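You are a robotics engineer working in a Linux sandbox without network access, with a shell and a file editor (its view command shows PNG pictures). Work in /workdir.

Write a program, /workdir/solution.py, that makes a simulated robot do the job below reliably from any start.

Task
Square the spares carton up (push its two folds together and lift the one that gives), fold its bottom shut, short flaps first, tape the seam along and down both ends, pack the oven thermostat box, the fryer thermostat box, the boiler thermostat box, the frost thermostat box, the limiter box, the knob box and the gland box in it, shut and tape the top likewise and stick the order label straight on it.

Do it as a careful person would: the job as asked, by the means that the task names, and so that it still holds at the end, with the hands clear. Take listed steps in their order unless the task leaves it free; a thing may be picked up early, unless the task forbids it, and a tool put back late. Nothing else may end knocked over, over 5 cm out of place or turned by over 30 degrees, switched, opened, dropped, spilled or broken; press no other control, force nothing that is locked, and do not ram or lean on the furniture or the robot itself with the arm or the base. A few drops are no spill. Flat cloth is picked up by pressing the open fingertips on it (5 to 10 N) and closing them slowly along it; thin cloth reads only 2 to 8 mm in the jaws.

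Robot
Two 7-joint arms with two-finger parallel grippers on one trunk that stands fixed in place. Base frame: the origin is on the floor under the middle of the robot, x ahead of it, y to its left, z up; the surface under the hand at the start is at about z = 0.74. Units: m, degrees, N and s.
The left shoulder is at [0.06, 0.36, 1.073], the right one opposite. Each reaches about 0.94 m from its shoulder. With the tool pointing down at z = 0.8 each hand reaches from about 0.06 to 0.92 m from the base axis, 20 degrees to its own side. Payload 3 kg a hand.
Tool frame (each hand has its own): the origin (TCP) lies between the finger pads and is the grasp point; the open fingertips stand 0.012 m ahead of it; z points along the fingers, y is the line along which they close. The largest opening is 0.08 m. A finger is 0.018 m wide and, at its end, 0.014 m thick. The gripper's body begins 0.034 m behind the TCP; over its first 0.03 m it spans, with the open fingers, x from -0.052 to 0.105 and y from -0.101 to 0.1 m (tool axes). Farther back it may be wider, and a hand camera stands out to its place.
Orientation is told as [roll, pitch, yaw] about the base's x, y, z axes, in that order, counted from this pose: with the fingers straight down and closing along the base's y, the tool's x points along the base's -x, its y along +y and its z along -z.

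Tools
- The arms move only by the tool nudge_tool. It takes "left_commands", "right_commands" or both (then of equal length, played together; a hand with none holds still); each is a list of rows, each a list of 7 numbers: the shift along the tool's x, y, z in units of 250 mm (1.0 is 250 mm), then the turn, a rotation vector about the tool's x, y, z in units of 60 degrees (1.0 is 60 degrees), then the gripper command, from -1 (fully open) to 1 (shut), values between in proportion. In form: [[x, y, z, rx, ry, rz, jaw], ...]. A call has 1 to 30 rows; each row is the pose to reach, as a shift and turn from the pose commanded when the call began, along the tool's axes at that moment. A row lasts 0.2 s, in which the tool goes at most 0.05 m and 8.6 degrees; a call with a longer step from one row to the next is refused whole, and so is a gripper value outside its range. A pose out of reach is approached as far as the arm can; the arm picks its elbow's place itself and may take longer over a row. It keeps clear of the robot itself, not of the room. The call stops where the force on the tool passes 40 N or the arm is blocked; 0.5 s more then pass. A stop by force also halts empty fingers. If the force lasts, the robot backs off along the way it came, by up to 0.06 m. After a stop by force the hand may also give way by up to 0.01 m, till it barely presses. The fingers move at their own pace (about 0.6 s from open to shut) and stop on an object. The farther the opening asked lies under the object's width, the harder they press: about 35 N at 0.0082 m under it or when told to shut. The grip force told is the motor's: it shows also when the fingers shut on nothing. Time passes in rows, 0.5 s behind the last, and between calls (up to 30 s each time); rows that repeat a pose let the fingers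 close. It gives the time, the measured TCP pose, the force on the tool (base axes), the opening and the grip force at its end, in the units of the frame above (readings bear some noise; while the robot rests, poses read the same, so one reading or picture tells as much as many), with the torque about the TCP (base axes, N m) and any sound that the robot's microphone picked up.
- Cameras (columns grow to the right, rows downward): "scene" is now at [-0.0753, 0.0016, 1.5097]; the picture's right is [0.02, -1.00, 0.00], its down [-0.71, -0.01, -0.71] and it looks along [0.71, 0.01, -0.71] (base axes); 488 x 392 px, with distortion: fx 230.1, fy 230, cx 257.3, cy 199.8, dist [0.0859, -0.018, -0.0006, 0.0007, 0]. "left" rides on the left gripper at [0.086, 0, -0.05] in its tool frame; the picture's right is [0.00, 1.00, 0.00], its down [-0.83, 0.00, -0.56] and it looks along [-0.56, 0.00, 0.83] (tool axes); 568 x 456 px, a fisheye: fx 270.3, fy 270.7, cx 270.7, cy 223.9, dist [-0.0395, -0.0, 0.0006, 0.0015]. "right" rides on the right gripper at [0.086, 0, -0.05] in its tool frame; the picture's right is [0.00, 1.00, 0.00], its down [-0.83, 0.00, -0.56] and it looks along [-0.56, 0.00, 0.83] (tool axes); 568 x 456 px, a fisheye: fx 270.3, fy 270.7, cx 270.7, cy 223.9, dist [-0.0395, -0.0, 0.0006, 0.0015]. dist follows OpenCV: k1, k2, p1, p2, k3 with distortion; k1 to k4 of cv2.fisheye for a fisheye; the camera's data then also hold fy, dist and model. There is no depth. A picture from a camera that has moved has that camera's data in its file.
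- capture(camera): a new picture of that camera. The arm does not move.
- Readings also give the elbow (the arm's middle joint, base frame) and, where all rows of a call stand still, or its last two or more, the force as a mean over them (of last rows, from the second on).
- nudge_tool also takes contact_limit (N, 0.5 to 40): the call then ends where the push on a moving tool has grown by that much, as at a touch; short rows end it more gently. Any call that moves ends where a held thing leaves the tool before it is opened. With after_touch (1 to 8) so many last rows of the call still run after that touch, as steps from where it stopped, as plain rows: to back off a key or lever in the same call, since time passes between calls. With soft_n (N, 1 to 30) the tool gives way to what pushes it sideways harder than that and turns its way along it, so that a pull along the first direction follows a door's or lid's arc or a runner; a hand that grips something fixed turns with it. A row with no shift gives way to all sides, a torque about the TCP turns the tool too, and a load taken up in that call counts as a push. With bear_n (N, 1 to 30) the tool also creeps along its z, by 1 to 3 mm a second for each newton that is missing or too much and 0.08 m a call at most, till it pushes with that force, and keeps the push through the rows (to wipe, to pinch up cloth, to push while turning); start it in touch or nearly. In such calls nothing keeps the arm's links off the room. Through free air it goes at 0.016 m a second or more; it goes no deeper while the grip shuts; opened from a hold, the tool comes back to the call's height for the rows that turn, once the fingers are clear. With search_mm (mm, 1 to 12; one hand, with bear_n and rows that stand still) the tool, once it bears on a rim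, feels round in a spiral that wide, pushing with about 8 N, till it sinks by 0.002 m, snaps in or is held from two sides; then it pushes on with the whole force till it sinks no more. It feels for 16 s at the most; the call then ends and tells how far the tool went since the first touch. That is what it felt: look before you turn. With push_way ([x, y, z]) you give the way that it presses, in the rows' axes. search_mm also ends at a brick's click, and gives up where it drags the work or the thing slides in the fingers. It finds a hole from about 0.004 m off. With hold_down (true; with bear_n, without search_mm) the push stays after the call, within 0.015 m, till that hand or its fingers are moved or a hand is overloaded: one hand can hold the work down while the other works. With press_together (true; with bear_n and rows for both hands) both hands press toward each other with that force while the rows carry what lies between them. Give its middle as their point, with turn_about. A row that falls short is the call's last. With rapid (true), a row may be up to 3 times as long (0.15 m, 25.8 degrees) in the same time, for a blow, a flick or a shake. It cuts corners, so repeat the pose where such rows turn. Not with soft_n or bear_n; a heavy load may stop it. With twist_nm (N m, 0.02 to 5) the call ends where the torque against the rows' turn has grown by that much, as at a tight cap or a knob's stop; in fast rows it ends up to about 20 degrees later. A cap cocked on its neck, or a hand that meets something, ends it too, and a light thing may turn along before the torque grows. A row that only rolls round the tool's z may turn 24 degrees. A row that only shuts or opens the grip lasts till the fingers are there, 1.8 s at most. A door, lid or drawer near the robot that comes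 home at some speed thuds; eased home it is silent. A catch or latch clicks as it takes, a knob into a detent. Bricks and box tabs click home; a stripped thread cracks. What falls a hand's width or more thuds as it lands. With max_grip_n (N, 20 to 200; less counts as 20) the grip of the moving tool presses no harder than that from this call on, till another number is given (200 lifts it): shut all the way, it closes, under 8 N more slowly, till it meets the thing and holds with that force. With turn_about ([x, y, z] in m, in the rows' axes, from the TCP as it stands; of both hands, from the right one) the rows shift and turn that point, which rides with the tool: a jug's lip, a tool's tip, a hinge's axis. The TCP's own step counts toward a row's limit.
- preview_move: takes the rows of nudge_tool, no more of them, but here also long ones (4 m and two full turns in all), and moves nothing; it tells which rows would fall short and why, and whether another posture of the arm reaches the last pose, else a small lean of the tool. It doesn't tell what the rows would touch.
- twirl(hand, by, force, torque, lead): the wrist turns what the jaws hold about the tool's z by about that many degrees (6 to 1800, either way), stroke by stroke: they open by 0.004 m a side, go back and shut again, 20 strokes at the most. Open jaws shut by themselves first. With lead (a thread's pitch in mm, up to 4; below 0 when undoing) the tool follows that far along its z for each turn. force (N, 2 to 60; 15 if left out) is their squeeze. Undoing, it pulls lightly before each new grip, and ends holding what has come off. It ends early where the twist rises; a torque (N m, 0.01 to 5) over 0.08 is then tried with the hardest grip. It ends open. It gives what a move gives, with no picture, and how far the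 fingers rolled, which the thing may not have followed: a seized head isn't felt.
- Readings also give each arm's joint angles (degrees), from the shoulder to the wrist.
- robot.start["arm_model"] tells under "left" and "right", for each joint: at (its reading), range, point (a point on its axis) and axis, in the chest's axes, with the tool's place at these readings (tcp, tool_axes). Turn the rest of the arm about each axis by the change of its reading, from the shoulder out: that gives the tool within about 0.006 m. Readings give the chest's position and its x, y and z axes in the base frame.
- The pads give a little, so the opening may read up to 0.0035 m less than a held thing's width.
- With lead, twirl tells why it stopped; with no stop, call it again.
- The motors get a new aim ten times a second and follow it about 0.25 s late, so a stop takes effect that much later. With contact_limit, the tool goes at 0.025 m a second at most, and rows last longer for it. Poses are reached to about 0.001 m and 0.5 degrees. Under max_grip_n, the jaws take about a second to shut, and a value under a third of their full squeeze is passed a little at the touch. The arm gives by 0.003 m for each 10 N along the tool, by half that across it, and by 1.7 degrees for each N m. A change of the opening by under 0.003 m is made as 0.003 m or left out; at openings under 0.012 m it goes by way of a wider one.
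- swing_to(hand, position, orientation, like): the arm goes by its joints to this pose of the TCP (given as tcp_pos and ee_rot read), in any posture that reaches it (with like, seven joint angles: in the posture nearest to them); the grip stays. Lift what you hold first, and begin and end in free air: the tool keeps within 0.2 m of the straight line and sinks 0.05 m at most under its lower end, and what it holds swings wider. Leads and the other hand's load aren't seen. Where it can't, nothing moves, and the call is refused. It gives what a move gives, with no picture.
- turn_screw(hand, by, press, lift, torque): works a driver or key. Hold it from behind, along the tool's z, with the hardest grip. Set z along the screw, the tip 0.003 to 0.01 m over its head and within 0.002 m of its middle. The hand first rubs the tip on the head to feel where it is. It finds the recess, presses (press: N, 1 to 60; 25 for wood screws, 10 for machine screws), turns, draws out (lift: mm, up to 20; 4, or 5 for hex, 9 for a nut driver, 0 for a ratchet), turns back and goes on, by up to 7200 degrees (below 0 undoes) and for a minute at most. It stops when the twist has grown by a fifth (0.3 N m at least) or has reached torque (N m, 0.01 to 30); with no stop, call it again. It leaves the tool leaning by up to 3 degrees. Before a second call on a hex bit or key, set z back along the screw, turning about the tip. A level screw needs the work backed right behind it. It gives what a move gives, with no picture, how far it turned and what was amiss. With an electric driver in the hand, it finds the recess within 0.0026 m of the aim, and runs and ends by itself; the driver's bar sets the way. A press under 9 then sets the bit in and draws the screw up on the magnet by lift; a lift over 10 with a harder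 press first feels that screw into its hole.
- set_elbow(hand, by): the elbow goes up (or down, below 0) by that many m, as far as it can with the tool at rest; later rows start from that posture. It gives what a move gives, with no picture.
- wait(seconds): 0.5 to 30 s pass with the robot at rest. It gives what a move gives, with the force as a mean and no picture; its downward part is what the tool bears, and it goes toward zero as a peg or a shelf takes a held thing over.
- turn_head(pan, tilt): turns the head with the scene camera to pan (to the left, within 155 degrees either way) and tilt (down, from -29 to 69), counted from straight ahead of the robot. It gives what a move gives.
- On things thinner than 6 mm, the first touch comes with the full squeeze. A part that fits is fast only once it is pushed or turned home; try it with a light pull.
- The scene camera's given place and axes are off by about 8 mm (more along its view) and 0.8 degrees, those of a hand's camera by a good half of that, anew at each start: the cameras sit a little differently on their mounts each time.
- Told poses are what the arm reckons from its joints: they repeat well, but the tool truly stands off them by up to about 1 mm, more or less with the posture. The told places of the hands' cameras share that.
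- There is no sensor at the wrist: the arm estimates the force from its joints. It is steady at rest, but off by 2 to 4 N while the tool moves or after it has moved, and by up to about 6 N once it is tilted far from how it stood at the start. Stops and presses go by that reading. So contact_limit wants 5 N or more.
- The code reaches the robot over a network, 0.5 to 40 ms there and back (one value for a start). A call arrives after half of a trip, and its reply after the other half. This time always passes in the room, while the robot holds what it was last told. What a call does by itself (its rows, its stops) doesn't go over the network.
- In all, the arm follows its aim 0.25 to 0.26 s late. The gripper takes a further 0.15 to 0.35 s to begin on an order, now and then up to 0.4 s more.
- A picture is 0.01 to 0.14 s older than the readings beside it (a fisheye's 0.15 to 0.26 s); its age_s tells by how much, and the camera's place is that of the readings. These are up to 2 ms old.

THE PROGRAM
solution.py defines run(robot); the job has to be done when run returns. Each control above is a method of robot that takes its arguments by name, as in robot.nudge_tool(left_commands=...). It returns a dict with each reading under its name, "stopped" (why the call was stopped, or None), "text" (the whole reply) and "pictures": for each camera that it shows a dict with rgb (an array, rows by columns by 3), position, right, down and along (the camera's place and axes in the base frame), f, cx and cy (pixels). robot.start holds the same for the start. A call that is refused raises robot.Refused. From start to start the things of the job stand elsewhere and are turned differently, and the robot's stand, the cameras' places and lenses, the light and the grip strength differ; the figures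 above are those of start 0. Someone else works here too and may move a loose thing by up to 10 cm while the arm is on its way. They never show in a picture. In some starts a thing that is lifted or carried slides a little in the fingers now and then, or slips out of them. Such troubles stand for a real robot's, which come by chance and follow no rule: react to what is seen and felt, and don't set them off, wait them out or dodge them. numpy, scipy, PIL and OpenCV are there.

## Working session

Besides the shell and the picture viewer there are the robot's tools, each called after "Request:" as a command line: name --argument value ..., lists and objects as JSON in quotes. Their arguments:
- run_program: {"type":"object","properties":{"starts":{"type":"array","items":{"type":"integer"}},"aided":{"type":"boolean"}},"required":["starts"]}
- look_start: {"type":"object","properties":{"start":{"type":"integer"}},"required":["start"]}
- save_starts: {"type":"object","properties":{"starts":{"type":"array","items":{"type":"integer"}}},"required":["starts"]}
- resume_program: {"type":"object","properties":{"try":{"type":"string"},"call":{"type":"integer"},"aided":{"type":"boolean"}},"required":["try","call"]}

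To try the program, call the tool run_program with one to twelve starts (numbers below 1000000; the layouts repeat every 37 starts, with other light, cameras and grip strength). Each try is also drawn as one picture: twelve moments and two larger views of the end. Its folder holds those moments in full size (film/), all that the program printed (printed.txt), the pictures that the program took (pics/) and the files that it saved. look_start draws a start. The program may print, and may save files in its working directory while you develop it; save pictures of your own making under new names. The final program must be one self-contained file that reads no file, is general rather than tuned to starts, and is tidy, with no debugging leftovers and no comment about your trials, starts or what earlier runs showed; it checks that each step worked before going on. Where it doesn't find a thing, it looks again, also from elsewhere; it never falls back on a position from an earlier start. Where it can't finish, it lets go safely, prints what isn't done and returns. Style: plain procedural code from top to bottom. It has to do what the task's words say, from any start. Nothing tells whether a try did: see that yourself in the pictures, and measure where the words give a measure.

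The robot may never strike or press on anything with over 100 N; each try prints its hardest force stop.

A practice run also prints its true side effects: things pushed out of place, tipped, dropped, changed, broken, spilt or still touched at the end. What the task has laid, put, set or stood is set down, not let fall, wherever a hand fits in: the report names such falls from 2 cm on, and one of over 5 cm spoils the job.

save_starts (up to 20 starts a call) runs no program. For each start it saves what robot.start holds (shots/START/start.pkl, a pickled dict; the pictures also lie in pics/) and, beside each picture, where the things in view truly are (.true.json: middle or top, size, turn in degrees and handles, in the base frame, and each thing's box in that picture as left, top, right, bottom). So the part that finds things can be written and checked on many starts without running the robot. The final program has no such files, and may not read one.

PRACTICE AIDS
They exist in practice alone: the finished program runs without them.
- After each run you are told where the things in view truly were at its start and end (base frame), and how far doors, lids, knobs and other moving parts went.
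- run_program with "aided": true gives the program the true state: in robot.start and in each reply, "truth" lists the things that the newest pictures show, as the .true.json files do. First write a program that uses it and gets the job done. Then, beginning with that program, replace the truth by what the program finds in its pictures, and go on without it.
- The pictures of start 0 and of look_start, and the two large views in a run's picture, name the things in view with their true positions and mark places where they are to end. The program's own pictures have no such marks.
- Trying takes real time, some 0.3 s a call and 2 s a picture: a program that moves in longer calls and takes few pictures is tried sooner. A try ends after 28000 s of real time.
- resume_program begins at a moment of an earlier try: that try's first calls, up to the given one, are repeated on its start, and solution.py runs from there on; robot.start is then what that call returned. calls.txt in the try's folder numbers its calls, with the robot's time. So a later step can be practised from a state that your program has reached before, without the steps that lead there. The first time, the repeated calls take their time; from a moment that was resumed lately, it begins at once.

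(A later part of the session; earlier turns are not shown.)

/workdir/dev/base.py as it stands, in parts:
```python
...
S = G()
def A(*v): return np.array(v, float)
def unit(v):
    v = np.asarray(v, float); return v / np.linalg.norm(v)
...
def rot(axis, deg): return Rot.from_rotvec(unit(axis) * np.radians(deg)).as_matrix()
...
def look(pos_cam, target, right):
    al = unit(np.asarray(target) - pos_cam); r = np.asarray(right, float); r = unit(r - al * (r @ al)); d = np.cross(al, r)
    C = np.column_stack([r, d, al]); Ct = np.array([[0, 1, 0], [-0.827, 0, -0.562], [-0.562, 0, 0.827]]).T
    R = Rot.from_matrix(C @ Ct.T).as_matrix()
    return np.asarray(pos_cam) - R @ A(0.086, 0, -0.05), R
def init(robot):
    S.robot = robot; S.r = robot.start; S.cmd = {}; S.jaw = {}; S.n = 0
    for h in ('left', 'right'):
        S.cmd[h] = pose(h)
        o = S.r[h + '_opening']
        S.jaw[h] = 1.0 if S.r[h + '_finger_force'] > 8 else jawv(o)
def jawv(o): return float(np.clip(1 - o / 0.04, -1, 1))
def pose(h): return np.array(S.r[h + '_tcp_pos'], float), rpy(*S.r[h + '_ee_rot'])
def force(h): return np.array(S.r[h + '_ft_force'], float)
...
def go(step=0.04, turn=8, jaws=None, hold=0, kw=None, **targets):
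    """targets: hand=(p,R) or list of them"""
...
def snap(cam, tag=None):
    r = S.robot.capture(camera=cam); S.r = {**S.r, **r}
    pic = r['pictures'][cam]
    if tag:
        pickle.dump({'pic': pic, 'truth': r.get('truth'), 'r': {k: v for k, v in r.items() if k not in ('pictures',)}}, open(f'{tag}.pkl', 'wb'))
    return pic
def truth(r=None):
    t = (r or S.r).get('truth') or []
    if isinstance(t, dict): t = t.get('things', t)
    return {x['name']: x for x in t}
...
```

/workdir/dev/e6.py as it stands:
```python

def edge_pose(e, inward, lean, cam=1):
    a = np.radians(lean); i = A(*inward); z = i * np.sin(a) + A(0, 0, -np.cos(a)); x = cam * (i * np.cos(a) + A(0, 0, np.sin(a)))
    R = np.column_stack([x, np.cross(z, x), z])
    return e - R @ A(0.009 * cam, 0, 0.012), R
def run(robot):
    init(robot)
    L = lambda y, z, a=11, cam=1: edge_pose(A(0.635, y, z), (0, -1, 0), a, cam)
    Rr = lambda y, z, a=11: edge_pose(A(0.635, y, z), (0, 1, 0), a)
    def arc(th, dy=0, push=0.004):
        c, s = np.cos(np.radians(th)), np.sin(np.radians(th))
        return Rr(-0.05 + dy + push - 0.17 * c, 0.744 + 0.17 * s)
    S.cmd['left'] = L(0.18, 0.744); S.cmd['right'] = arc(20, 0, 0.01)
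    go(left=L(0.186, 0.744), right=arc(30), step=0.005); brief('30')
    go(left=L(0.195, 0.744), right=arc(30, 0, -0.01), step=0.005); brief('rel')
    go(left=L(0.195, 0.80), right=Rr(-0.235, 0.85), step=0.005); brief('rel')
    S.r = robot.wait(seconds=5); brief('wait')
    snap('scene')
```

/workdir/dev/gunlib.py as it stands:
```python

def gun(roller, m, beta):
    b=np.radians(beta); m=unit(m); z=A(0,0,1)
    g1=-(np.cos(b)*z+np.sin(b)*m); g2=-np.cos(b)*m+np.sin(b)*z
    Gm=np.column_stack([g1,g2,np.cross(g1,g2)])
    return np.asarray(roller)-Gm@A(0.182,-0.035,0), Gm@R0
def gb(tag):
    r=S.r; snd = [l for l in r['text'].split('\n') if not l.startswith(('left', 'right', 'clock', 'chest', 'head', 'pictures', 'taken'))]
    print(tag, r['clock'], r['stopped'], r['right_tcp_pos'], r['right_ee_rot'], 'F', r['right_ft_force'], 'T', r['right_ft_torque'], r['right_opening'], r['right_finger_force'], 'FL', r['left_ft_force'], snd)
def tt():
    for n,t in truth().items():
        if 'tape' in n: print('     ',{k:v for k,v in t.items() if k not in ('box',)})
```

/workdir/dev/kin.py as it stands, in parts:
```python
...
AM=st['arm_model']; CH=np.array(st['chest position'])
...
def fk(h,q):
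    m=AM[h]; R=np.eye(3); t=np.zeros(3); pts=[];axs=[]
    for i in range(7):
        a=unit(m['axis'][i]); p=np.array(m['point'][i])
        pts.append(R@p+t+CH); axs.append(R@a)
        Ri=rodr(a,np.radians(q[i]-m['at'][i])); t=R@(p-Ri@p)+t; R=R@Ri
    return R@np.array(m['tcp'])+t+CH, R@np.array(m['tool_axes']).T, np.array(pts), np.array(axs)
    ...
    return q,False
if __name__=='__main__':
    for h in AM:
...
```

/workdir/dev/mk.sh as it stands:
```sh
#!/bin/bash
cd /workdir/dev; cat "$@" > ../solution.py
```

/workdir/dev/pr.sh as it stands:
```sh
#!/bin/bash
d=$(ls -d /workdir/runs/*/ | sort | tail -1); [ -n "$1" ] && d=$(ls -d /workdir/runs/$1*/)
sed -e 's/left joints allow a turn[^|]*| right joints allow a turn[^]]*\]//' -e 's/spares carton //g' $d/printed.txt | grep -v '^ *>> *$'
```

Request:
resume_program --try "017_start5" --call 38 --aided true

```text
start 5: the program ran to its end; ended at 62 s after 14 calls; force stops 0; side effects: sp gun is still touched; picture: runs/018_start5/film.png
truly, at the start (base frame, m): spares carton middle [0.635, 0.07, 0.742], turned -90.0 degrees; oven thermostat box middle [0.53, 0.245, 0.76], turned -113.0 degrees; spares carton inside top [0.59, 0.07, 0.828], turned -90.0 degrees; fryer thermostat box middle [0.645, 0.265, 0.76], turned -93.0 degrees; boiler thermostat box middle [0.841, 0.105, 0.76], turned 126.0 degrees; frost thermostat box middle [0.593, 0.42, 0.76], turned 90.0 degrees; limiter box middle [0.909, 0.337, 0.758], turned 97.0 degrees; knob box middle [0.897, 0.27, 0.761], turned -177.0 degrees; gland box middle [0.822, 0.192, 0.755], turned 82.0 degrees; order label middle [0.675, -0.485, 0.815], turned -90.0 degrees; spares carton back bottom flap middle [0.541, -0.1, 0.752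], turned to 0.0 degrees (shut 90.0, open 0.0); spares carton back wall middle [0.635, -0.1, 0.752], turned to 178.0 degrees (shut 90.0, open 0.0); spares carton front bottom flap middle [0.541, 0.07, 0.742], turned to 0.0 degrees (shut 90.0, open 0.0); spares carton back top flap middle [0.729, -0.1, 0.752], turned to 0.0 degrees (shut 90.0, open 0.0); red tape gun middle [0.654, -0.325, 0.769], turned 0.0 degrees; spares carton left bottom flap middle [0.545, 0.105, 0.749], turned to 0.0 degrees (shut 90.0, open 0.0)
truly, at the end (base frame, m): spares carton middle [0.635, 0.07, 0.742], turned -90.0 degrees; oven thermostat box middle [0.53, 0.245, 0.76], turned -113.0 degrees; spares carton inside top [0.59, 0.07, 0.828], turned -90.0 degrees; fryer thermostat box middle [0.645, 0.266, 0.76], turned -93.0 degrees; boiler thermostat box middle [0.841, 0.105, 0.76], turned 126.0 degrees; frost thermostat box middle [0.593, 0.42, 0.76], turned 90.0 degrees; limiter box middle [0.909, 0.337, 0.758], turned 97.0 degrees; knob box middle [0.897, 0.27, 0.761], turned -177.0 degrees; gland box middle [0.822, 0.192, 0.755], turned 82.0 degrees; order label middle [0.675, -0.485, 0.815], turned -90.0 degrees; red tape gun middle [0.668, -0.062, 0.938], turned 1.0 degrees; spares carton left top flap middle [0.725, 0.105, 0.749], turned to 0.0 degrees (shut 90.0, open 0.0); spares carton left wall middle [0.635, 0.105, 0.749], turned to 2.0 degrees (shut 90.0, open 0.0); spares carton front top flap middle [0.729, 0.07, 0.742], turned to 0.0 degrees (shut 90.0, open 0.0); spares carton left bottom flap middle [0.545, 0.105, 0.749], turned to 0.0 degrees (shut 90.0, open 0.0); spares carton front bottom flap middle [0.541, 0.07, 0.742], turned to 0.0 degrees (shut 90.0, open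 0.0)
truly, parts that move: spares carton back bottom flap turns from 90 (shut) to 0 (open) degrees: 0 at the start, 0 to 0 on the way, 0 at the end; spares carton back wall turns from 90 (shut) to 0 (open) degrees: 178 at the start, 178 to 178 on the way, 178 at the end; spares carton front bottom flap turns from 90 (shut) to 0 (open) degrees: 0 at the start, 0 to 0 on the way, 0 at the end; spares carton back top flap turns from 90 (shut) to 0 (open) degrees: 0 at the start, 0 to 0.4 on the way, 0.4 at the end; spares carton left bottom flap turns from 90 (shut) to 0 (open) degrees: 0 at the start, 0 to 0 on the way, 0 at the end; spares carton left wall turns from 90 (shut) to 0 (open) degrees: 2 at the start, 2 to 2 on the way, 2 at the end; spares carton left top flap turns from 90 (shut) to 0 (open) degrees: 0 at the start, 0 to 0 on the way, 0 at the end; spares carton front top flap turns from 90 (shut) to 0 (open) degrees: 0 at the start, 0 to 0 on the way, 0 at the end
over 46.6 None [0.8461, -0.0597, 0.9261] [-90.4, 53.9, 179.7] F [-4.5, 0.1, -6.1] T [-0.08, 0.05, -0.61] 0.0218 29.2 FL [-1.0, -3.2, -0.4] []
z0.772 47.4 None [0.8461, -0.0597, 0.9262] [-90.3, 53.9, 179.8] F [-4.5, 0.0, -6.2] T [-0.07, 0.08, -0.62] 0.0218 29.0 FL [-1.1, -3.2, -0.4] []
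z0.766 48.1 None [0.8455, -0.0597, 0.9246] [-89.8, 53.8, -179.8] F [-5.9, 0.7, -7.8] T [0.23, 0.16, -0.79] 0.0218 28.9 FL [-1.4, -3.2, -0.4] []
z0.762 49.0 None [0.8454, -0.0602, 0.9238] [-90.3, 53.9, 179.7] F [-5.0, 0.3, -5.8] T [0.18, 0.02, -0.93] 0.0218 29.0 FL [-1.4, -2.8, -0.2] []
z0.758 49.8 None [0.8456, -0.0603, 0.9232] [-90.3, 53.9, 179.7] F [-5.4, -0.3, -5.5] T [0.13, 0.0, -0.82] 0.0218 29.2 FL [-1.4, -3.0, -0.2] []
z0.754 50.5 None [0.8456, -0.0605, 0.9223] [-90.3, 53.9, 179.7] F [-5.2, -0.6, -5.7] T [0.15, -0.05, -0.82] 0.0218 28.7 FL [-1.4, -2.9, -0.1] []
r 51.5 None [0.8465, -0.0625, 0.9195] [-89.5, 54.6, -179.9] F [-5.5, 1.2, -5.9] T [0.1, 0.11, -0.71] 0.0218 28.6 FL [-1.3, -3.0, -0.3] []
r 54.6 None [0.787, -0.0599, 0.9365] [-92.0, 78.7, 177.8] F [-3.8, 0.2, 5.8] T [0.22, 0.8, -0.74] 0.0222 29.5 FL [-1.2, -0.3, -1.7] []
r 60.1 None [0.6647, -0.0588, 0.9505] [92.9, 79.5, 2.9] F [-4.4, -0.4, 11.2] T [0.32, 0.02, -0.68] 0.0218 29.4 FL [-1.4, -1.3, -1.0] []
up 62.3 None [0.6437, -0.0601, 0.9748] [90.7, 80.2, 0.7] F [-5.1, 0.2, -6.6] T [0.19, 0.15, -0.87] 0.0218 29.1 FL [-1.5, -1.2, -1.1] []
```

```bash
cd /workdir; python3 dev/lp.py 1.6 2 l-4: l:130,100,430,290
```

```text
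/workdir/runs/018_start5/ 4 (608, 960, 3)
```

View /workdir/view/a.png

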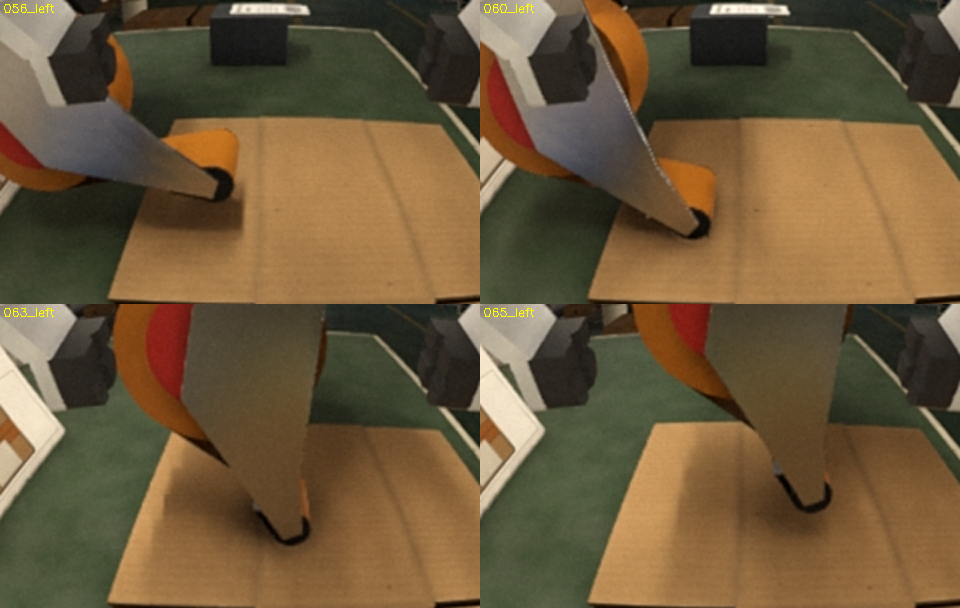

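```bash
cd /workdir/dev; cat > g4.py <<'EOF'
def run(robot):
    init(robot); m=A(-1,0,0); y=0.06
    pl,Rl=look(A(0.62,0.28,0.93),A(0.62,0.06,0.75),(1,0,0))
    go(left=(pl,Rl), right=gun((0.64,y,0.79),m,-37), step=0.02, turn=3); gb('over')
    for z in (0.768,0.762,0.758,0.754):
        go(right=gun((0.64,y,z),m,-37), step=0.01, hold=1); gb(f'z{z}')
    snap('left')
    go(right=gun((0.635,y,0.756),m,-30), step=0.005, turn=2); gb('r')
    go(right=gun((0.615,y,0.758),m,-10), step=0.005, turn=2); gb('r')
    snap('left')
    go(right=gun((0.56,y,0.756),m,10), step=0.005, turn=2); gb('r')
    snap('left')
    go(right=gun((0.54,y,0.79),m,10), step=0.005, turn=2); gb('up')
    snap('left')
EOF
./mk.sh base.py gunlib.py g4.py
```

```text
(no output)
```

Request:
resume_program --try "017_start5" --call 38 --aided true

```text
start 5: the program ran to its end; ended at 65 s after 13 calls; force stops 0; side effects: sp gun is still touched; picture: runs/019_start5/film.png
truly, at the start (base frame, m): spares carton middle [0.635, 0.07, 0.742], turned -90.0 degrees; oven thermostat box middle [0.53, 0.245, 0.76], turned -113.0 degrees; spares carton inside top [0.59, 0.07, 0.828], turned -90.0 degrees; fryer thermostat box middle [0.645, 0.265, 0.76], turned -93.0 degrees; boiler thermostat box middle [0.841, 0.105, 0.76], turned 126.0 degrees; frost thermostat box middle [0.593, 0.42, 0.76], turned 90.0 degrees; limiter box middle [0.909, 0.337, 0.758], turned 97.0 degrees; knob box middle [0.897, 0.27, 0.761], turned -177.0 degrees; gland box middle [0.822, 0.192, 0.755], turned 82.0 degrees; order label middle [0.675, -0.485, 0.815], turned -90.0 degrees; spares carton back bottom flap middle [0.541, -0.1, 0.752], turned to 0.0 degrees (shut 90.0, open 0.0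); spares carton back wall middle [0.635, -0.1, 0.752], turned to 178.0 degrees (shut 90.0, open 0.0); spares carton front bottom flap middle [0.541, 0.07, 0.742], turned to 0.0 degrees (shut 90.0, open 0.0); spares carton back top flap middle [0.729, -0.1, 0.752], turned to 0.0 degrees (shut 90.0, open 0.0); red tape gun middle [0.654, -0.325, 0.769], turned 0.0 degrees; spares carton left bottom flap middle [0.545, 0.105, 0.749], turned to 0.0 degrees (shut 90.0, open 0.0)
truly, at the end (base frame, m): spares carton middle [0.635, 0.07, 0.742], turned -90.0 degrees; oven thermostat box middle [0.53, 0.245, 0.76], turned -113.0 degrees; spares carton inside top [0.59, 0.07, 0.828], turned -90.0 degrees; fryer thermostat box middle [0.645, 0.266, 0.76], turned -93.0 degrees; boiler thermostat box middle [0.841, 0.105, 0.76], turned 126.0 degrees; frost thermostat box middle [0.593, 0.42, 0.76], turned 90.0 degrees; limiter box middle [0.909, 0.337, 0.758], turned 97.0 degrees; knob box middle [0.897, 0.27, 0.761], turned -177.0 degrees; gland box middle [0.822, 0.192, 0.755], turned 82.0 degrees; order label middle [0.675, -0.485, 0.815], turned -90.0 degrees; red tape gun middle [0.567, 0.057, 0.939], turned -10.0 degrees; spares carton left wall middle [0.635, 0.105, 0.749], turned to 2.0 degrees (shut 90.0, open 0.0); spares carton left bottom flap middle [0.545, 0.105, 0.748], turned to 0.3 degrees (shut 90.0, open 0.0); spares carton left top flap middle [0.725, 0.105, 0.748], turned to 0.3 degrees (shut 90.0, open 0.0); spares carton front bottom flap middle [0.541, 0.07, 0.742], turned to 0.0 degrees (shut 90.0, open 0.0); spares carton front top flap middle [0.729, 0.07, 0.742], turned to -0.0 degrees (shut 90.0, open 0.0)
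truly, parts that move: spares carton back bottom flap turns from 90 (shut) to 0 (open) degrees: 0 at the start, 0 to 0 on the way, 0 at the end; spares carton back wall turns from 90 (shut) to 0 (open) degrees: 178 at the start, 178 to 178 on the way, 178 at the end; spares carton front bottom flap turns from 90 (shut) to 0 (open) degrees: 0 at the start, 0 to 0 on the way, 0 at the end; spares carton back top flap turns from 90 (shut) to 0 (open) degrees: 0 at the start, 0 to 0.4 on the way, 0.4 at the end; spares carton left bottom flap turns from 90 (shut) to 0 (open) degrees: 0 at the start, 0 to 0.4 on the way, 0.3 at the end; spares carton left top flap turns from 90 (shut) to 0 (open) degrees: 0 at the start, 0 to 0.4 on the way, 0.3 at the end; spares carton left wall turns from 90 (shut) to 0 (open) degrees: 2 at the start, 2 to 2 on the way, 2 at the end; spares carton front top flap turns from 90 (shut) to 0 (open) degrees: 0 at the start, 0 to 0 on the way, -0 at the end
over 47.3 None [0.7768, 0.06, 0.914] [-90.2, 52.9, 179.9] F [-4.5, 0.3, -6.1] T [-0.01, 0.01, -0.6] 0.0218 28.9 FL [-0.9, -2.6, 1.3] []
z0.768 48.7 None [0.7765, 0.0601, 0.8919] [-90.2, 52.9, 179.9] F [-5.5, -0.4, -6.3] T [0.29, 0.02, -0.99] 0.0218 28.9 FL [-2.2, -2.1, 1.5] []
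z0.762 49.6 None [0.7767, 0.0604, 0.8881] [-90.1, 51.7, 179.9] F [-4.5, -0.2, 0.0] T [0.07, 0.73, -0.9] 0.0218 28.9 FL [-2.1, -2.1, 1.5] []
z0.758 50.5 None [0.7771, 0.0605, 0.8849] [-90.1, 51.4, 179.9] F [-4.3, -1.1, 1.5] T [-0.02, 0.97, -0.86] 0.0222 29.3 FL [-2.1, -2.0, 1.6] []
z0.754 51.5 None [0.7774, 0.0607, 0.8835] [-90.2, 51.5, 179.8] F [-4.4, 1.0, 5.7] T [0.07, 0.99, -0.88] 0.0222 28.7 FL [-2.1, -2.1, 1.4] []
r 53.2 None [0.7556, 0.0601, 0.8965] [-90.6, 58.7, 179.6] F [-5.3, -0.1, -1.0] T [0.19, 0.88, -0.9] 0.0229 29.4 FL [-1.8, -1.9, 0.8] []
r 57.1 None [0.6803, 0.0603, 0.9327] [-89.7, 78.9, -179.6] F [-4.6, -0.7, 0.5] T [0.1, 0.55, -0.86] 0.0229 28.9 FL [-2.4, -2.3, 0.7] []
r 62.5 None [0.5622, 0.0617, 0.9485] [93.2, 80.5, 3.4] F [-6.1, 2.1, 12.5] T [0.44, 0.53, -0.81] 0.0218 29.0 FL [-2.8, -0.6, 0.1] []
up 64.6 None [0.5426, 0.0593, 0.9755] [90.7, 80.3, 0.7] F [-4.9, 0.2, -5.8] T [0.15, 0.29, -0.58] 0.0218 29.1 FL [-2.6, -0.4, 0.2] []
```

```bash
cd /workdir; python3 dev/lp.py 1.6 2 l-4: l:130,100,430,290
```

```text
/workdir/runs/019_start5/ 4 (608, 960, 3)
```

View /workdir/view/a.png

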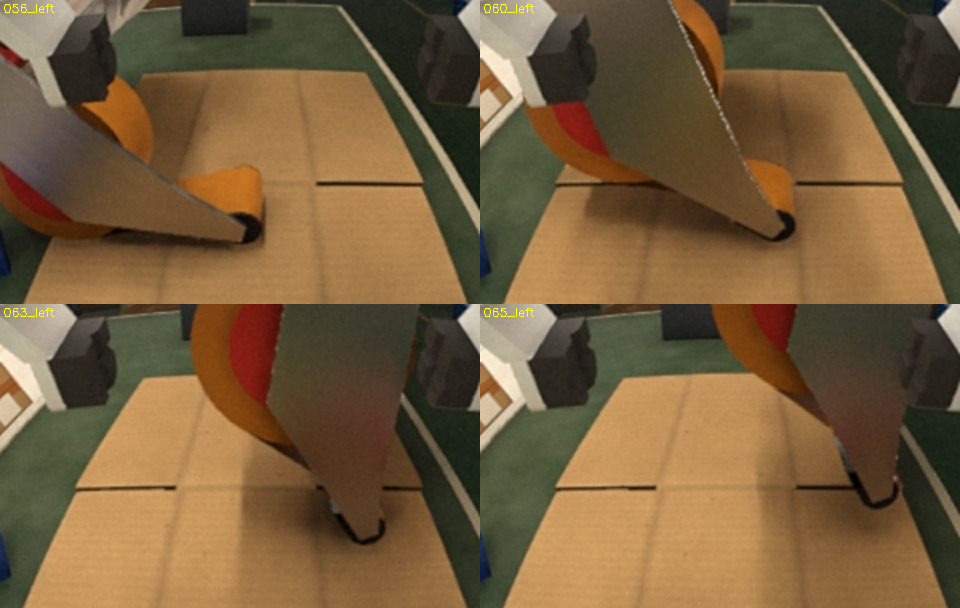

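```bash
cd /workdir/dev; cat > g4.py <<'EOF'
def run(robot):
    init(robot); m=A(-1,0,0); y=-0.06
    go(right=gun((0.74,y,0.79),m,58), step=0.03, turn=6); gb('over')
    go(right=gun((0.74,y,0.754),m,58), step=0.01, hold=10); gb('press')
    go(right=gun((0.66,y,0.754),m,58), step=0.01); gb('roll')
    snap('left')
    go(right=gun((0.66,y,0.754),m,15), step=0.01, turn=4); gb('turn')
    go(right=gun((0.74,y,0.754),m,15), step=0.01); gb('back')
    snap('left')
    go(right=gun((0.74,y,0.80),m,15), step=0.01)
    y=-0.28
    go(right=gun((0.72,y,0.80),m,15), step=0.03)
    go(right=gun((0.72,y,0.745),m,15), step=0.01, hold=2); gb('table')
    go(right=gun((0.62,y,0.745),m,15), step=0.01); gb('roll')
    go(right=gun((0.60,y,0.78),m,15), step=0.01); gb('up')
    snap('left'); snap('scene')
EOF
./mk.sh base.py gunlib.py g4.py
```

```text
(no output)
```

Request:
resume_program --try "017_start5" --call 38 --aided true

```text
start 5: the program ran to its end; ended at 69 s after 14 calls; force stops 0; side effects: sp gun is still touched; picture: runs/020_start5/film.png
truly, at the start (base frame, m): spares carton middle [0.635, 0.07, 0.742], turned -90.0 degrees; oven thermostat box middle [0.53, 0.245, 0.76], turned -113.0 degrees; spares carton inside top [0.59, 0.07, 0.828], turned -90.0 degrees; fryer thermostat box middle [0.645, 0.265, 0.76], turned -93.0 degrees; boiler thermostat box middle [0.841, 0.105, 0.76], turned 126.0 degrees; frost thermostat box middle [0.593, 0.42, 0.76], turned 90.0 degrees; limiter box middle [0.909, 0.337, 0.758], turned 97.0 degrees; knob box middle [0.897, 0.27, 0.761], turned -177.0 degrees; gland box middle [0.822, 0.192, 0.755], turned 82.0 degrees; order label middle [0.675, -0.485, 0.815], turned -90.0 degrees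; spares carton back bottom flap middle [0.541, -0.1, 0.752], turned to 0.0 degrees (shut 90.0, open 0.0); spares carton back wall middle [0.635, -0.1, 0.752], turned to 178.0 degrees (shut 90.0, open 0.0); spares carton front bottom flap middle [0.541, 0.07, 0.742], turned to 0.0 degrees (shut 90.0, open 0.0); spares carton back top flap middle [0.729, -0.1, 0.752], turned to 0.0 degrees (shut 90.0, open 0.0); red tape gun middle [0.654, -0.325, 0.769], turned 0.0 degrees; spares carton left bottom flap middle [0.545, 0.105, 0.749], turned to 0.0 degrees (shut 90.0, open 0.0)
truly, at the end (base frame, m): spares carton middle [0.635, 0.07, 0.742], turned -90.0 degrees; oven thermostat box middle [0.53, 0.245, 0.76], turned -113.0 degrees; spares carton inside top [0.59, 0.07, 0.828], turned -90.0 degrees; fryer thermostat box middle [0.645, 0.266, 0.76], turned -93.0 degrees; boiler thermostat box middle [0.841, 0.105, 0.76], turned 126.0 degrees; frost thermostat box middle [0.593, 0.42, 0.76], turned 90.0 degrees; limiter box middle [0.909, 0.337, 0.758], turned 97.0 degrees; knob box middle [0.897, 0.27, 0.761], turned -177.0 degrees; gland box middle [0.822, 0.192, 0.755], turned 82.0 degrees; order label middle [0.675, -0.485, 0.815], turned -90.0 degrees; red tape gun middle [0.611, -0.281, 0.942], turned 10.0 degrees; spares carton left top flap middle [0.725, 0.105, 0.749], turned to 0.0 degrees (shut 90.0, open 0.0); spares carton left wall middle [0.635, 0.105, 0.749], turned to 2.0 degrees (shut 90.0, open 0.0); spares carton front top flap middle [0.729, 0.07, 0.742], turned to 0.0 degrees (shut 90.0, open 0.0); spares carton left bottom flap middle [0.545, 0.105, 0.749], turned to 0.0 degrees (shut 90.0, open 0.0); spares carton front bottom flap middle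 [0.541, 0.07, 0.742], turned to 0.0 degrees (shut 90.0, open 0.0)
truly, parts that move: spares carton back bottom flap turns from 90 (shut) to 0 (open) degrees: 0 at the start, 0 to 0 on the way, 0 at the end; spares carton back wall turns from 90 (shut) to 0 (open) degrees: 178 at the start, 178 to 178 on the way, 178 at the end; spares carton front bottom flap turns from 90 (shut) to 0 (open) degrees: 0 at the start, 0 to 0 on the way, 0 at the end; spares carton back top flap turns from 90 (shut) to 0 (open) degrees: 0 at the start, 0 to 0.4 on the way, 0.3 at the end; spares carton left bottom flap turns from 90 (shut) to 0 (open) degrees: 0 at the start, 0 to 0 on the way, 0 at the end; spares carton left top flap turns from 90 (shut) to 0 (open) degrees: 0 at the start, 0 to 0 on the way, 0 at the end; spares carton left wall turns from 90 (shut) to 0 (open) degrees: 2 at the start, 2 to 2 on the way, 2 at the end; spares carton front top flap turns from 90 (shut) to 0 (open) degrees: 0 at the start, 0 to 0 on the way, 0 at the end
over 48.1 None [0.6037, -0.0598, 0.9155] [89.8, 32.5, 0.0] F [-4.8, 0.4, -6.4] T [0.25, 0.38, -0.78] 0.0241 28.4 FL [-2.9, -0.2, -1.8] []
press 51.4 None [0.6034, -0.0608, 0.881] [90.0, 31.2, 0.1] F [-6.0, -0.3, 0.0] T [0.0, -0.38, -0.74] 0.0218 29.1 FL [-2.9, -0.5, -1.0] []
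roll 53.5 None [0.5241, -0.0611, 0.8814] [90.0, 31.2, 0.0] F [-4.6, -0.5, 0.1] T [-0.03, -0.36, -0.79] 0.0218 28.5 FL [-3.3, -0.4, -1.0] []
turn 57.0 None [0.6461, -0.0604, 0.9381] [90.0, 75.0, -0.1] F [-5.6, -0.1, -5.8] T [-0.01, 0.16, -0.83] 0.0218 29.3 FL [-0.9, -0.6, -1.4] []
back 59.2 None [0.7263, -0.0597, 0.9381] [90.0, 74.9, 0.0] F [-5.6, -1.1, -6.4] T [-0.03, 0.14, -0.86] 0.0218 29.0 FL [-0.3, -0.8, -1.1] []
table 65.0 None [0.7069, -0.2805, 0.9294] [89.9, 75.0, -0.2] F [-5.3, 0.1, -5.7] T [0.04, 0.27, -0.55] 0.0218 28.6 FL [-1.4, -1.4, -0.2] []
roll 67.5 None [0.6069, -0.2803, 0.9295] [90.0, 75.0, -0.1] F [-4.8, -0.9, -5.3] T [0.08, 0.26, -0.7] 0.0218 29.1 FL [-1.2, -0.7, -0.8] []
up 69.0 None [0.5872, -0.2803, 0.964] [90.1, 75.0, 0.0] F [-4.3, 0.8, -6.1] T [0.08, 0.28, -0.65] 0.0218 28.7 FL [-1.3, -2.7, -0.5] []
```

```bash
cd /workdir; python3 dev/lp.py 1.6 2 -4: l:130,80,430,270 s:200,150,400,260
```

```text
/workdir/runs/020_start5/ 4 (608, 1106, 3)
```

View /workdir/view/a.png

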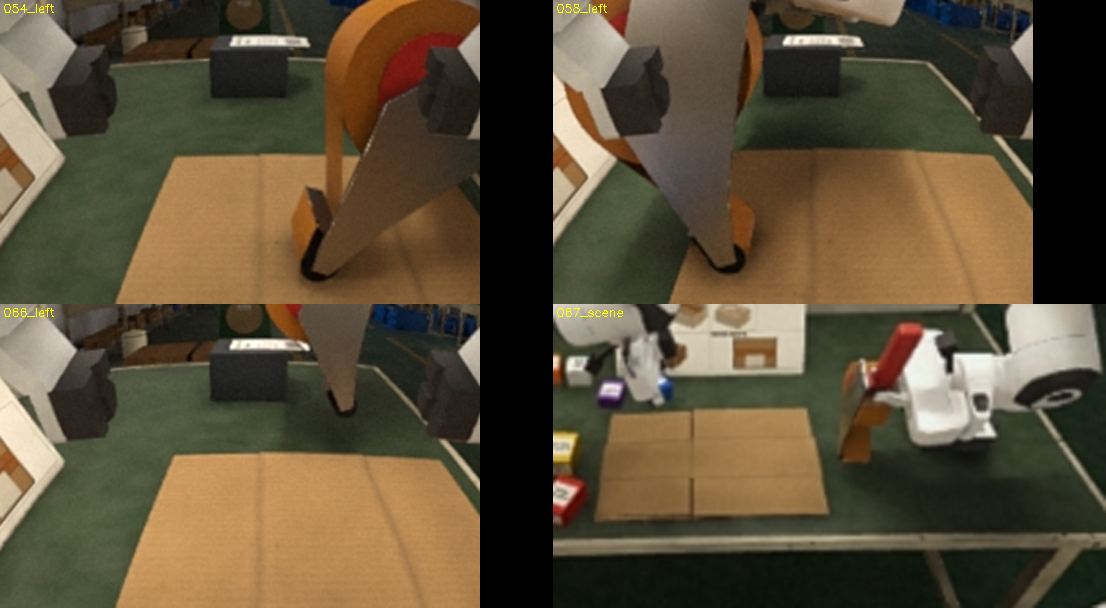

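```bash
cd /workdir/dev
cat > k2.py <<'EOF'
from kin import *
from scipy.optimize import least_squares
def best(h,p,R,q0):
    rg=np.array(AM[h]['range']); mid=rg.mean(1); half=(rg[:,1]-rg[:,0])/2
    def f(q):
        P,Q,_,_=fk(h,q)
        return np.r_[1000*(p-P),300*Rot.from_matrix(R@Q.T).as_rotvec(),0.002*(q-q0),0.05*np.maximum(0,np.abs(q-mid)-half+15)]
    r=least_squares(f,np.clip(q0,rg[:,0]+2.1,rg[:,1]-2.1),bounds=(rg[:,0]+2,rg[:,1]-2))
    return r.x,np.linalg.norm(r.fun[:6])
def edge_R(inward,lean):
    a=np.radians(lean); i=A(*inward); z=i*np.sin(a)+A(0,0,-np.cos(a)); x=i*np.cos(a)+A(0,0,np.sin(a))
    return np.column_stack([x,np.cross(z,x),z])
if __name__=='__main__':
  for c in (A(0.62,0,0.88),A(0.62,0,0.97)):
    for yaw in (-35,0,35):
      for lean in (90,70):
        T=rot((0,0,1),yaw)@rot((0,1,0),90)
        out=[]
        for h,s,q0 in (('right',-1,[12,20,10,120,95,75,100]),('left',1,[-12,20,-10,120,-95,75,-130])):
            R=T@edge_R((0,-s,0),lean); p=c+T@A(0,s*0.1,0)
            q,e=best(h,p,R,np.array(q0,float)); out.append(f'{np.round(q)} {e:.0f} ez{fk(h,q)[2][3][2]:.2f}')
        print(c[2],yaw,lean,*out)
EOF
python3 k2.py; ./pr.sh 013 | cut -c1-120 | tail -12
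```

```text
0.88 -35 90 [  5.  27.  11. 138. 139.  75.  96.] 0 ez1.32 [ -25.   90.   64.   59.   13.   93. -202.] 0 ez1.04
0.88 -35 70 [ -5.  32.  16. 130. 111.  75. 104.] 0 ez1.30 [  -7.   97.   68.   27.    5.  121. -200.] 36 ez1.00
0.88 0 90 [ -5.  42.  12. 111.  90.  81. 117.] 2 ez1.26 [ -60.   96.   73.  118.    6.   32. -203.] 0 ez1.01
0.88 0 70 [ 23.  51. -22.  98.  90. 110. 117.] 29 ez1.21 [ -50.   91.   71.  100.    7.   61. -202.] 0 ez1.04
0.88 35 90 [ 26.  64. -31.  77.  90. 122. 117.] 74 ez1.15 [  94.   63.  -71.  142.  162.   96. -207.] 73 ez1.19
0.88 35 70 [ 30.  75. -44.  58.  90. 139. 117.] 89 ez1.10 [  85.   75.  -69.  136.  162.  120. -207.] 43 ez1.13
0.97 -35 90 [  5.  12.  13. 143. 140.  68. 104.] 0 ez1.37 [ -30.   85.   71.   68.   12.   90. -195.] 0 ez1.08
0.97 -35 70 [-56.  47.  72. 133.  95.  41. 106.] 0 ez1.27 [  -8.   95.   81.   27.    0.  123. -190.] 23 ez1.04
0.97 0 90 [-17.  32.  26. 119.  90.  76. 117.] 30 ez1.30 [ -62.   89.   80.  122.   11.   30. -198.] 0 ez1.06
0.97 0 70 [ 27.  41. -27. 105.  90. 112. 117.] 54 ez1.26 [ -53.   85.   77.  105.    9.   59. -196.] 0 ez1.08
0.97 35 90 [ 30.  55. -36.  83.  90. 126. 117.] 92 ez1.20 [ 103.   60.  -81.  147.  162.   93. -207.] 36 ez1.22
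0.97 35 70 [ 33.  68. -49.  64.  90. 144. 117.] 98 ez1.14 [  91.   70.  -77.  141.  162.  120. -207.] 5 ez1.16
100  [-3.3 -1.0 -1.8] [-1.8 0.6 -1.4] lw=56.0 [0.59, -0.04, 0.879] -90.0
95  [-2.4 0.7 -1.4] [-1.6 0.0 -1.5] lw=45.3 [0.59, -0.027, 0.87] -90.0
93  [-1.7 -1.2 -1.4] [-1.6 -0.6 -1.4] lw=45.2 [0.59, -0.02, 0.854] -90.0
relL  [-1.4 -3.7 -1.3] [-1.6 -0.6 -1.4] lw=45.2 [0.59, -0.016, 0.851] -90.0
relL  [-2.0 -1.3 -3.0] [-1.8 -0.5 -1.4] lw=47.7 None None
relR  [-1.9 -1.3 -3.2] [-1.2 0.3 -0.6] lw=47.9 None None
relR  [-1.9 -1.3 -3.2] [-1.9 0.4 -1.3] lw=47.9 None None
relR  [-1.8 -1.4 -3.2] [-1.4 -0.4 0.0] lw=47.9 None None
relR  [-2.0 -1.4 -3.1] [-1.8 1.3 -1.1] lw=47.9 None None
relR  [-2.0 -1.4 -3.2] [-2.2 -0.3 -0.2] lw=47.9 None None
relR  [-2.7 -1.5 -3.1] [-1.5 -0.3 -1.4] lw=47.9 None None
wait  [-2.8 -1.5 -3.0] [-1.3 -0.6 -1.3] lw=47.9 None None
```

```bash
cd /workdir/dev; tail -12 e7.py; ./pr.sh 011 | cut -c1-110 | tail -14; ./pr.sh 012 | cut -c1-110 | head -5; cat ../runs/010_start5/calls.txt | tail -3; ./pr.sh 010 | cut -c1-200| tail -4; tail -8 e6.py
```

```text
        d = unit(r - l) * push
        return L(*(l + d), aL), Rr(*(r - d), aR)
    S.cmd['left'] = L(0.18, 0.744); S.cmd['right'] = Rr(-0.04 - 0.17 * np.cos(np.radians(20)), 0.744 + 0.17 * np.sin(np.radians(20)))
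    for th, phi, yc, aL, aR in ((30, 3, -0.05, 11, 11), (40, 10, -0.05, 15, 11), (50, 16, -0.06, 20, 15), (60, 22, -0.06, 25, 20), (75, 30, -0.06, 32, 25), (90, 35, -0.06, 42, 30), (100, 40, -0.06, 45, 35)):
        l, r = state(th, phi, yc, aL, aR, 0.003)
        go(left=l, right=r, step=0.006, turn=3); brief(f'{th}')
        if S.r['stopped']: break
    snap('scene'); snap('right'); snap('left')
    for th, phi, yc, aL, aR in ((95, 37, -0.06, 45, 35), (90, 35, -0.06, 45, 35), (85, 33, -0.06, 45, 35), (80, 31, -0.06, 45, 35), (75, 29, -0.06, 45, 35), (70, 27, -0.06, 45, 35)):
        l, r = state(th, phi, yc, aL, aR, 0.0)
        go(left=l, right=r, step=0.006, turn=3); brief(f'{th}')
    snap('scene')
100 t=28.1  L[0.6354 0.1373 0.9007] F[-0.4 2.2 1.1] o0.0599 R[0.6354 -0.1574 0.8970] F[-2.3 -4.1 2.9] o0.0603 
       bbf=0.0 btf=0.0 bw=78.7 fbf=0.0 in=[0.59, -0.024, 0.885] y-90.0 lbf=0.0 ltf=0.0 lw=101.3 rbf=-0.0
95 t=29.3  L[0.6353 0.1468 0.8902] F[0.1 0.0 -1.7] o0.0599 R[0.6351 -0.1643 0.8924] F[-1.3 -1.2 -1.4] o0.0599 
       carton=[0.635, 0.037, 0.814] y-90.0 t37 bw=85.2 in=[0.59, -0.015, 0.883] y-90.0 lbf=0.0 ltf=0.0 lw=94.8
90 t=30.2  L[0.6355 0.1517 0.8839] F[-2.2 -0.4 -0.6] o0.0599 R[0.6348 -0.1714 0.8874] F[-1.4 -1.3 -0.5] o0.059
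       carton=[0.635, 0.04, 0.811] y-90.0 t35 bw=90.1 in=[0.59, -0.01, 0.882] y-90.0 lbf=0.0 ltf=0.0 lw=89.9 r
85 t=31.2  L[0.6353 0.1567 0.8770] F[-1.5 -0.5 -1.5] o0.0599 R[0.6346 -0.1788 0.8820] F[-2.0 -1.3 -1.3] o0.059
       carton=[0.635, 0.042, 0.807] y-90.0 t33 bw=95.4 in=[0.59, -0.005, 0.88] y-90.0 lbf=0.0 ltf=0.0 lw=84.6 
80 t=32.1  L[0.6352 0.1610 0.8698] F[-1.7 -1.0 -1.8] o0.0599 R[0.6351 -0.1856 0.8764] F[-0.7 -0.5 -2.0] o0.059
       carton=[0.635, 0.044, 0.804] y-90.0 t31 bw=100.4 in=[0.59, 0.0, 0.878] y-90.0 lbf=0.0 ltf=0.0 lw=79.6 r
75 t=33.0  L[0.6353 0.1654 0.8624] F[-1.2 -1.2 -1.6] o0.0599 R[0.6350 -0.1925 0.8703] F[-1.2 -0.8 -0.4] o0.059
       carton=[0.635, 0.047, 0.8] y-90.0 t29 bw=105.6 in=[0.59, 0.005, 0.876] y-90.0 lbf=0.0 ltf=0.0 lw=74.4 r
70 t=33.9  L[0.6351 0.1692 0.8545] F[-1.4 -1.4 -0.9] o0.0599 R[0.6348 -0.1985 0.8643] F[-1.9 0.0 -1.7] o0.0599
       carton=[0.635, 0.048, 0.796] y-90.0 t27 bw=110.5 in=[0.59, 0.009, 0.873] y-90.0 lbf=0.0 ltf=0.0 lw=69.5
110  [-1.0 0.7 -1.1] [-0.7 -2.9 2.3] lw=111.0 [0.59, -0.029, 0.886] -90.0
120  [-3.8 3.1 -1.1] [-3.6 -3.2 2.3] lw=121.5 [0.59, -0.035, 0.887] -90.0
130  [-2.0 0.7 -0.3] [-1.5 -3.3 2.1] lw=132.0 [0.59, -0.038, 0.888] -90.0
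140  [-2.0 17.5 -3.1] [-1.4 -22.1 0.5] lw=135.0 [0.592, -0.033, 0.888] -90.0
130  [-1.8 -0.2 -1.7] [-0.6 -0.8 -0.1] lw=131.1 None None
26 27.9 s nudge_tool
27 33.4 s wait
28 33.4 s capture
rel t=27.9  L[0.6353 0.1476 0.7546] F[-0.1 -1.0 -0.5] o0.0599 R[0.6354 -0.3165 0.8991] F[-0.9 0.2 -0.4] o0.0599 stops so far: 1, the hardest at 40 N
       gun=[0.654, -0.326, 0.769] y-1.0 t0 bbf=0.1 bw=164.0 fbf=1.0 in=[0.59, 0.012, 0.831] y-90.0 lbf=-0.1 ltf=0.1 lw=16.0 rbf=-0.1
wait t=33.4  L[0.6353 0.1476 0.7546] F[-0.3 -1.1 -0.4] o0.0599 R[0.6355 -0.3165 0.8995] F[-0.5 0.2 -0.1] o0.0599 stops so far: 1, the hardest at 40 N
       gun=[0.654, -0.326, 0.769] y-1.0 t0 bbf=0.1 bw=164.0 fbf=1.0 in=[0.59, 0.012, 0.831] y-90.0 lbf=-0.1 ltf=0.1 lw=16.0 rbf=-0.1
        c, s = np.cos(np.radians(th)), np.sin(np.radians(th))
        return Rr(-0.05 + dy + push - 0.17 * c, 0.744 + 0.17 * s)
    S.cmd['left'] = L(0.18, 0.744); S.cmd['right'] = arc(20, 0, 0.01)
    go(left=L(0.186, 0.744), right=arc(30), step=0.005); brief('30')
    go(left=L(0.195, 0.744), right=arc(30, 0, -0.01), step=0.005); brief('rel')
    go(left=L(0.195, 0.80), right=Rr(-0.235, 0.85), step=0.005); brief('rel')
    S.r = robot.wait(seconds=5); brief('wait')
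    snap('scene')
```

```bash
cd /workdir/dev; cat > sq.py <<'EOF'

def edge_R(inward, lean):
    a = np.radians(lean); i = A(*inward); z = i * np.sin(a) + A(0, 0, -np.cos(a)); x = i * np.cos(a) + A(0, 0, np.sin(a))
    return np.column_stack([x, np.cross(z, x), z])
def edge_pose(e, inward, lean):
    R = edge_R(inward, lean); return e - R @ A(0.009, 0, 0.012), R
def qq(): return f"qL{np.round(S.r['left_joint angles']).astype(int)} qR{np.round(S.r['right_joint angles']).astype(int)}"
def st(tag, *names):
    T = truth(); g = lambda v: '[' + ' '.join(f'{x:.1f}' for x in v) + ']'
    short = {''.join(w[0] for w in n[14:].split()): t['now'] for n, t in T.items() if n.startswith('spares carton') and 'now' in t}
    if 'lw' not in short and 'bw' in short: short['lw'] = round(180 - short['bw'], 1)
    if 'lw' not in short and 'rw' in short: short['lw'] = short['rw']
    c = T.get('spares carton', {})
    err = [round(1000 * np.linalg.norm(pose(h)[0] - S.cmd[h][0])) for h in ('left', 'right')]
    print(tag, 'STOP ' + S.r['stopped'][:70] if S.r['stopped'] else '', g(force('left')), g(force('right')), err, ' '.join(f'{n}={short.get(n)}' for n in names), c.get('centre'), c.get('yaw'), c.get('tilt'))
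EOF
cat > s1.py <<'EOF'
def run(robot):
    init(robot); X = 0.635
    L = lambda y, z, a=11: edge_pose(A(X, y, z), (0, -1, 0), a)
    Rr = lambda y, z, a=11: edge_pose(A(X, y, z), (0, 1, 0), a)
    def state(th, phi, yc, aL, aR, push):
        c = A(yc, 0.744); l = c + 0.24 * A(np.cos(np.radians(phi)), np.sin(np.radians(phi)))
        r = c + 0.17 * A(-np.cos(np.radians(th - phi)), np.sin(np.radians(th - phi)))
        d = unit(r - l) * push
        return L(*(l + d), aL), Rr(*(r - d), aR)
    go(left=L(0.2, 0.86), right=Rr(-0.23, 0.86), jaws={'left': jawv(0.045), 'right': jawv(0.045)})
    go(left=L(0.196, 0.744), right=Rr(-0.226, 0.75), step=0.02, hold=1)
    go(left=L(0.18, 0.744), right=Rr(-0.21, 0.75), step=0.004, hold=1); st('push')
    P = [state(*a) for a in ((8, 0, -0.05, 11, 11, .01), (20, 0, -0.05, 11, 11, .01), (30, 3, -0.05, 11, 11, .004), (40, 10, -0.05, 15, 11, .003), (50, 16, -0.06, 20, 15, .003), (60, 22, -0.06, 25, 20, .003), (75, 30, -0.06, 32, 25, .003), (90, 35, -0.06, 42, 30, .003), (110, 42, -0.06, 55, 35, .003), (120, 44, -0.06, 65, 35, .003), (135, 45, -0.06, 72, 35, .004))]
    go(left=[p[0] for p in P], right=[p[1] for p in P], step=0.008, turn=4); snap('scene'); st('135', 'lw'); print(qq())
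    def held(M, roll, aL, aR, D):
        T = rot((0, 1, 0), roll); out = []
        for s, a in ((1, aL), (-1, aR)):
            R = T @ edge_R((0, -s, 0), a); e = M + T @ A(0, s * D / 2, 0); tip = A(0.009, 0, 0.012)
            if s < 0 and a > 90: e = e - T @ A(0, 0, 0.018); tip = A(-0.009, 0, 0.012)
            out.append((e - R @ tip, R))
        return out
    for M, roll, aL, aR in ((A(0.635, 0.02, 0.93), 0, 80, 60), (A(0.60, 0, 0.98), 0, 90, 90), (A(0.57, 0, 0.98), 30, 98, 98), (A(0.57, 0, 0.98), 60, 106, 106), (A(0.60, 0, 0.93), 90, 115, 115), (A(0.62, 0, 0.89), 90, 115, 115)):
        l, r = held(M, roll, aL, aR, 0.162)
        go(left=l, right=r, step=0.01, turn=4); snap('scene'); st(f'r{roll}', 'lw'); print(qq())
        if S.r['stopped']: break
EOF
./mk.sh base.py sq.py s1.py
```

```text
(no output)
```

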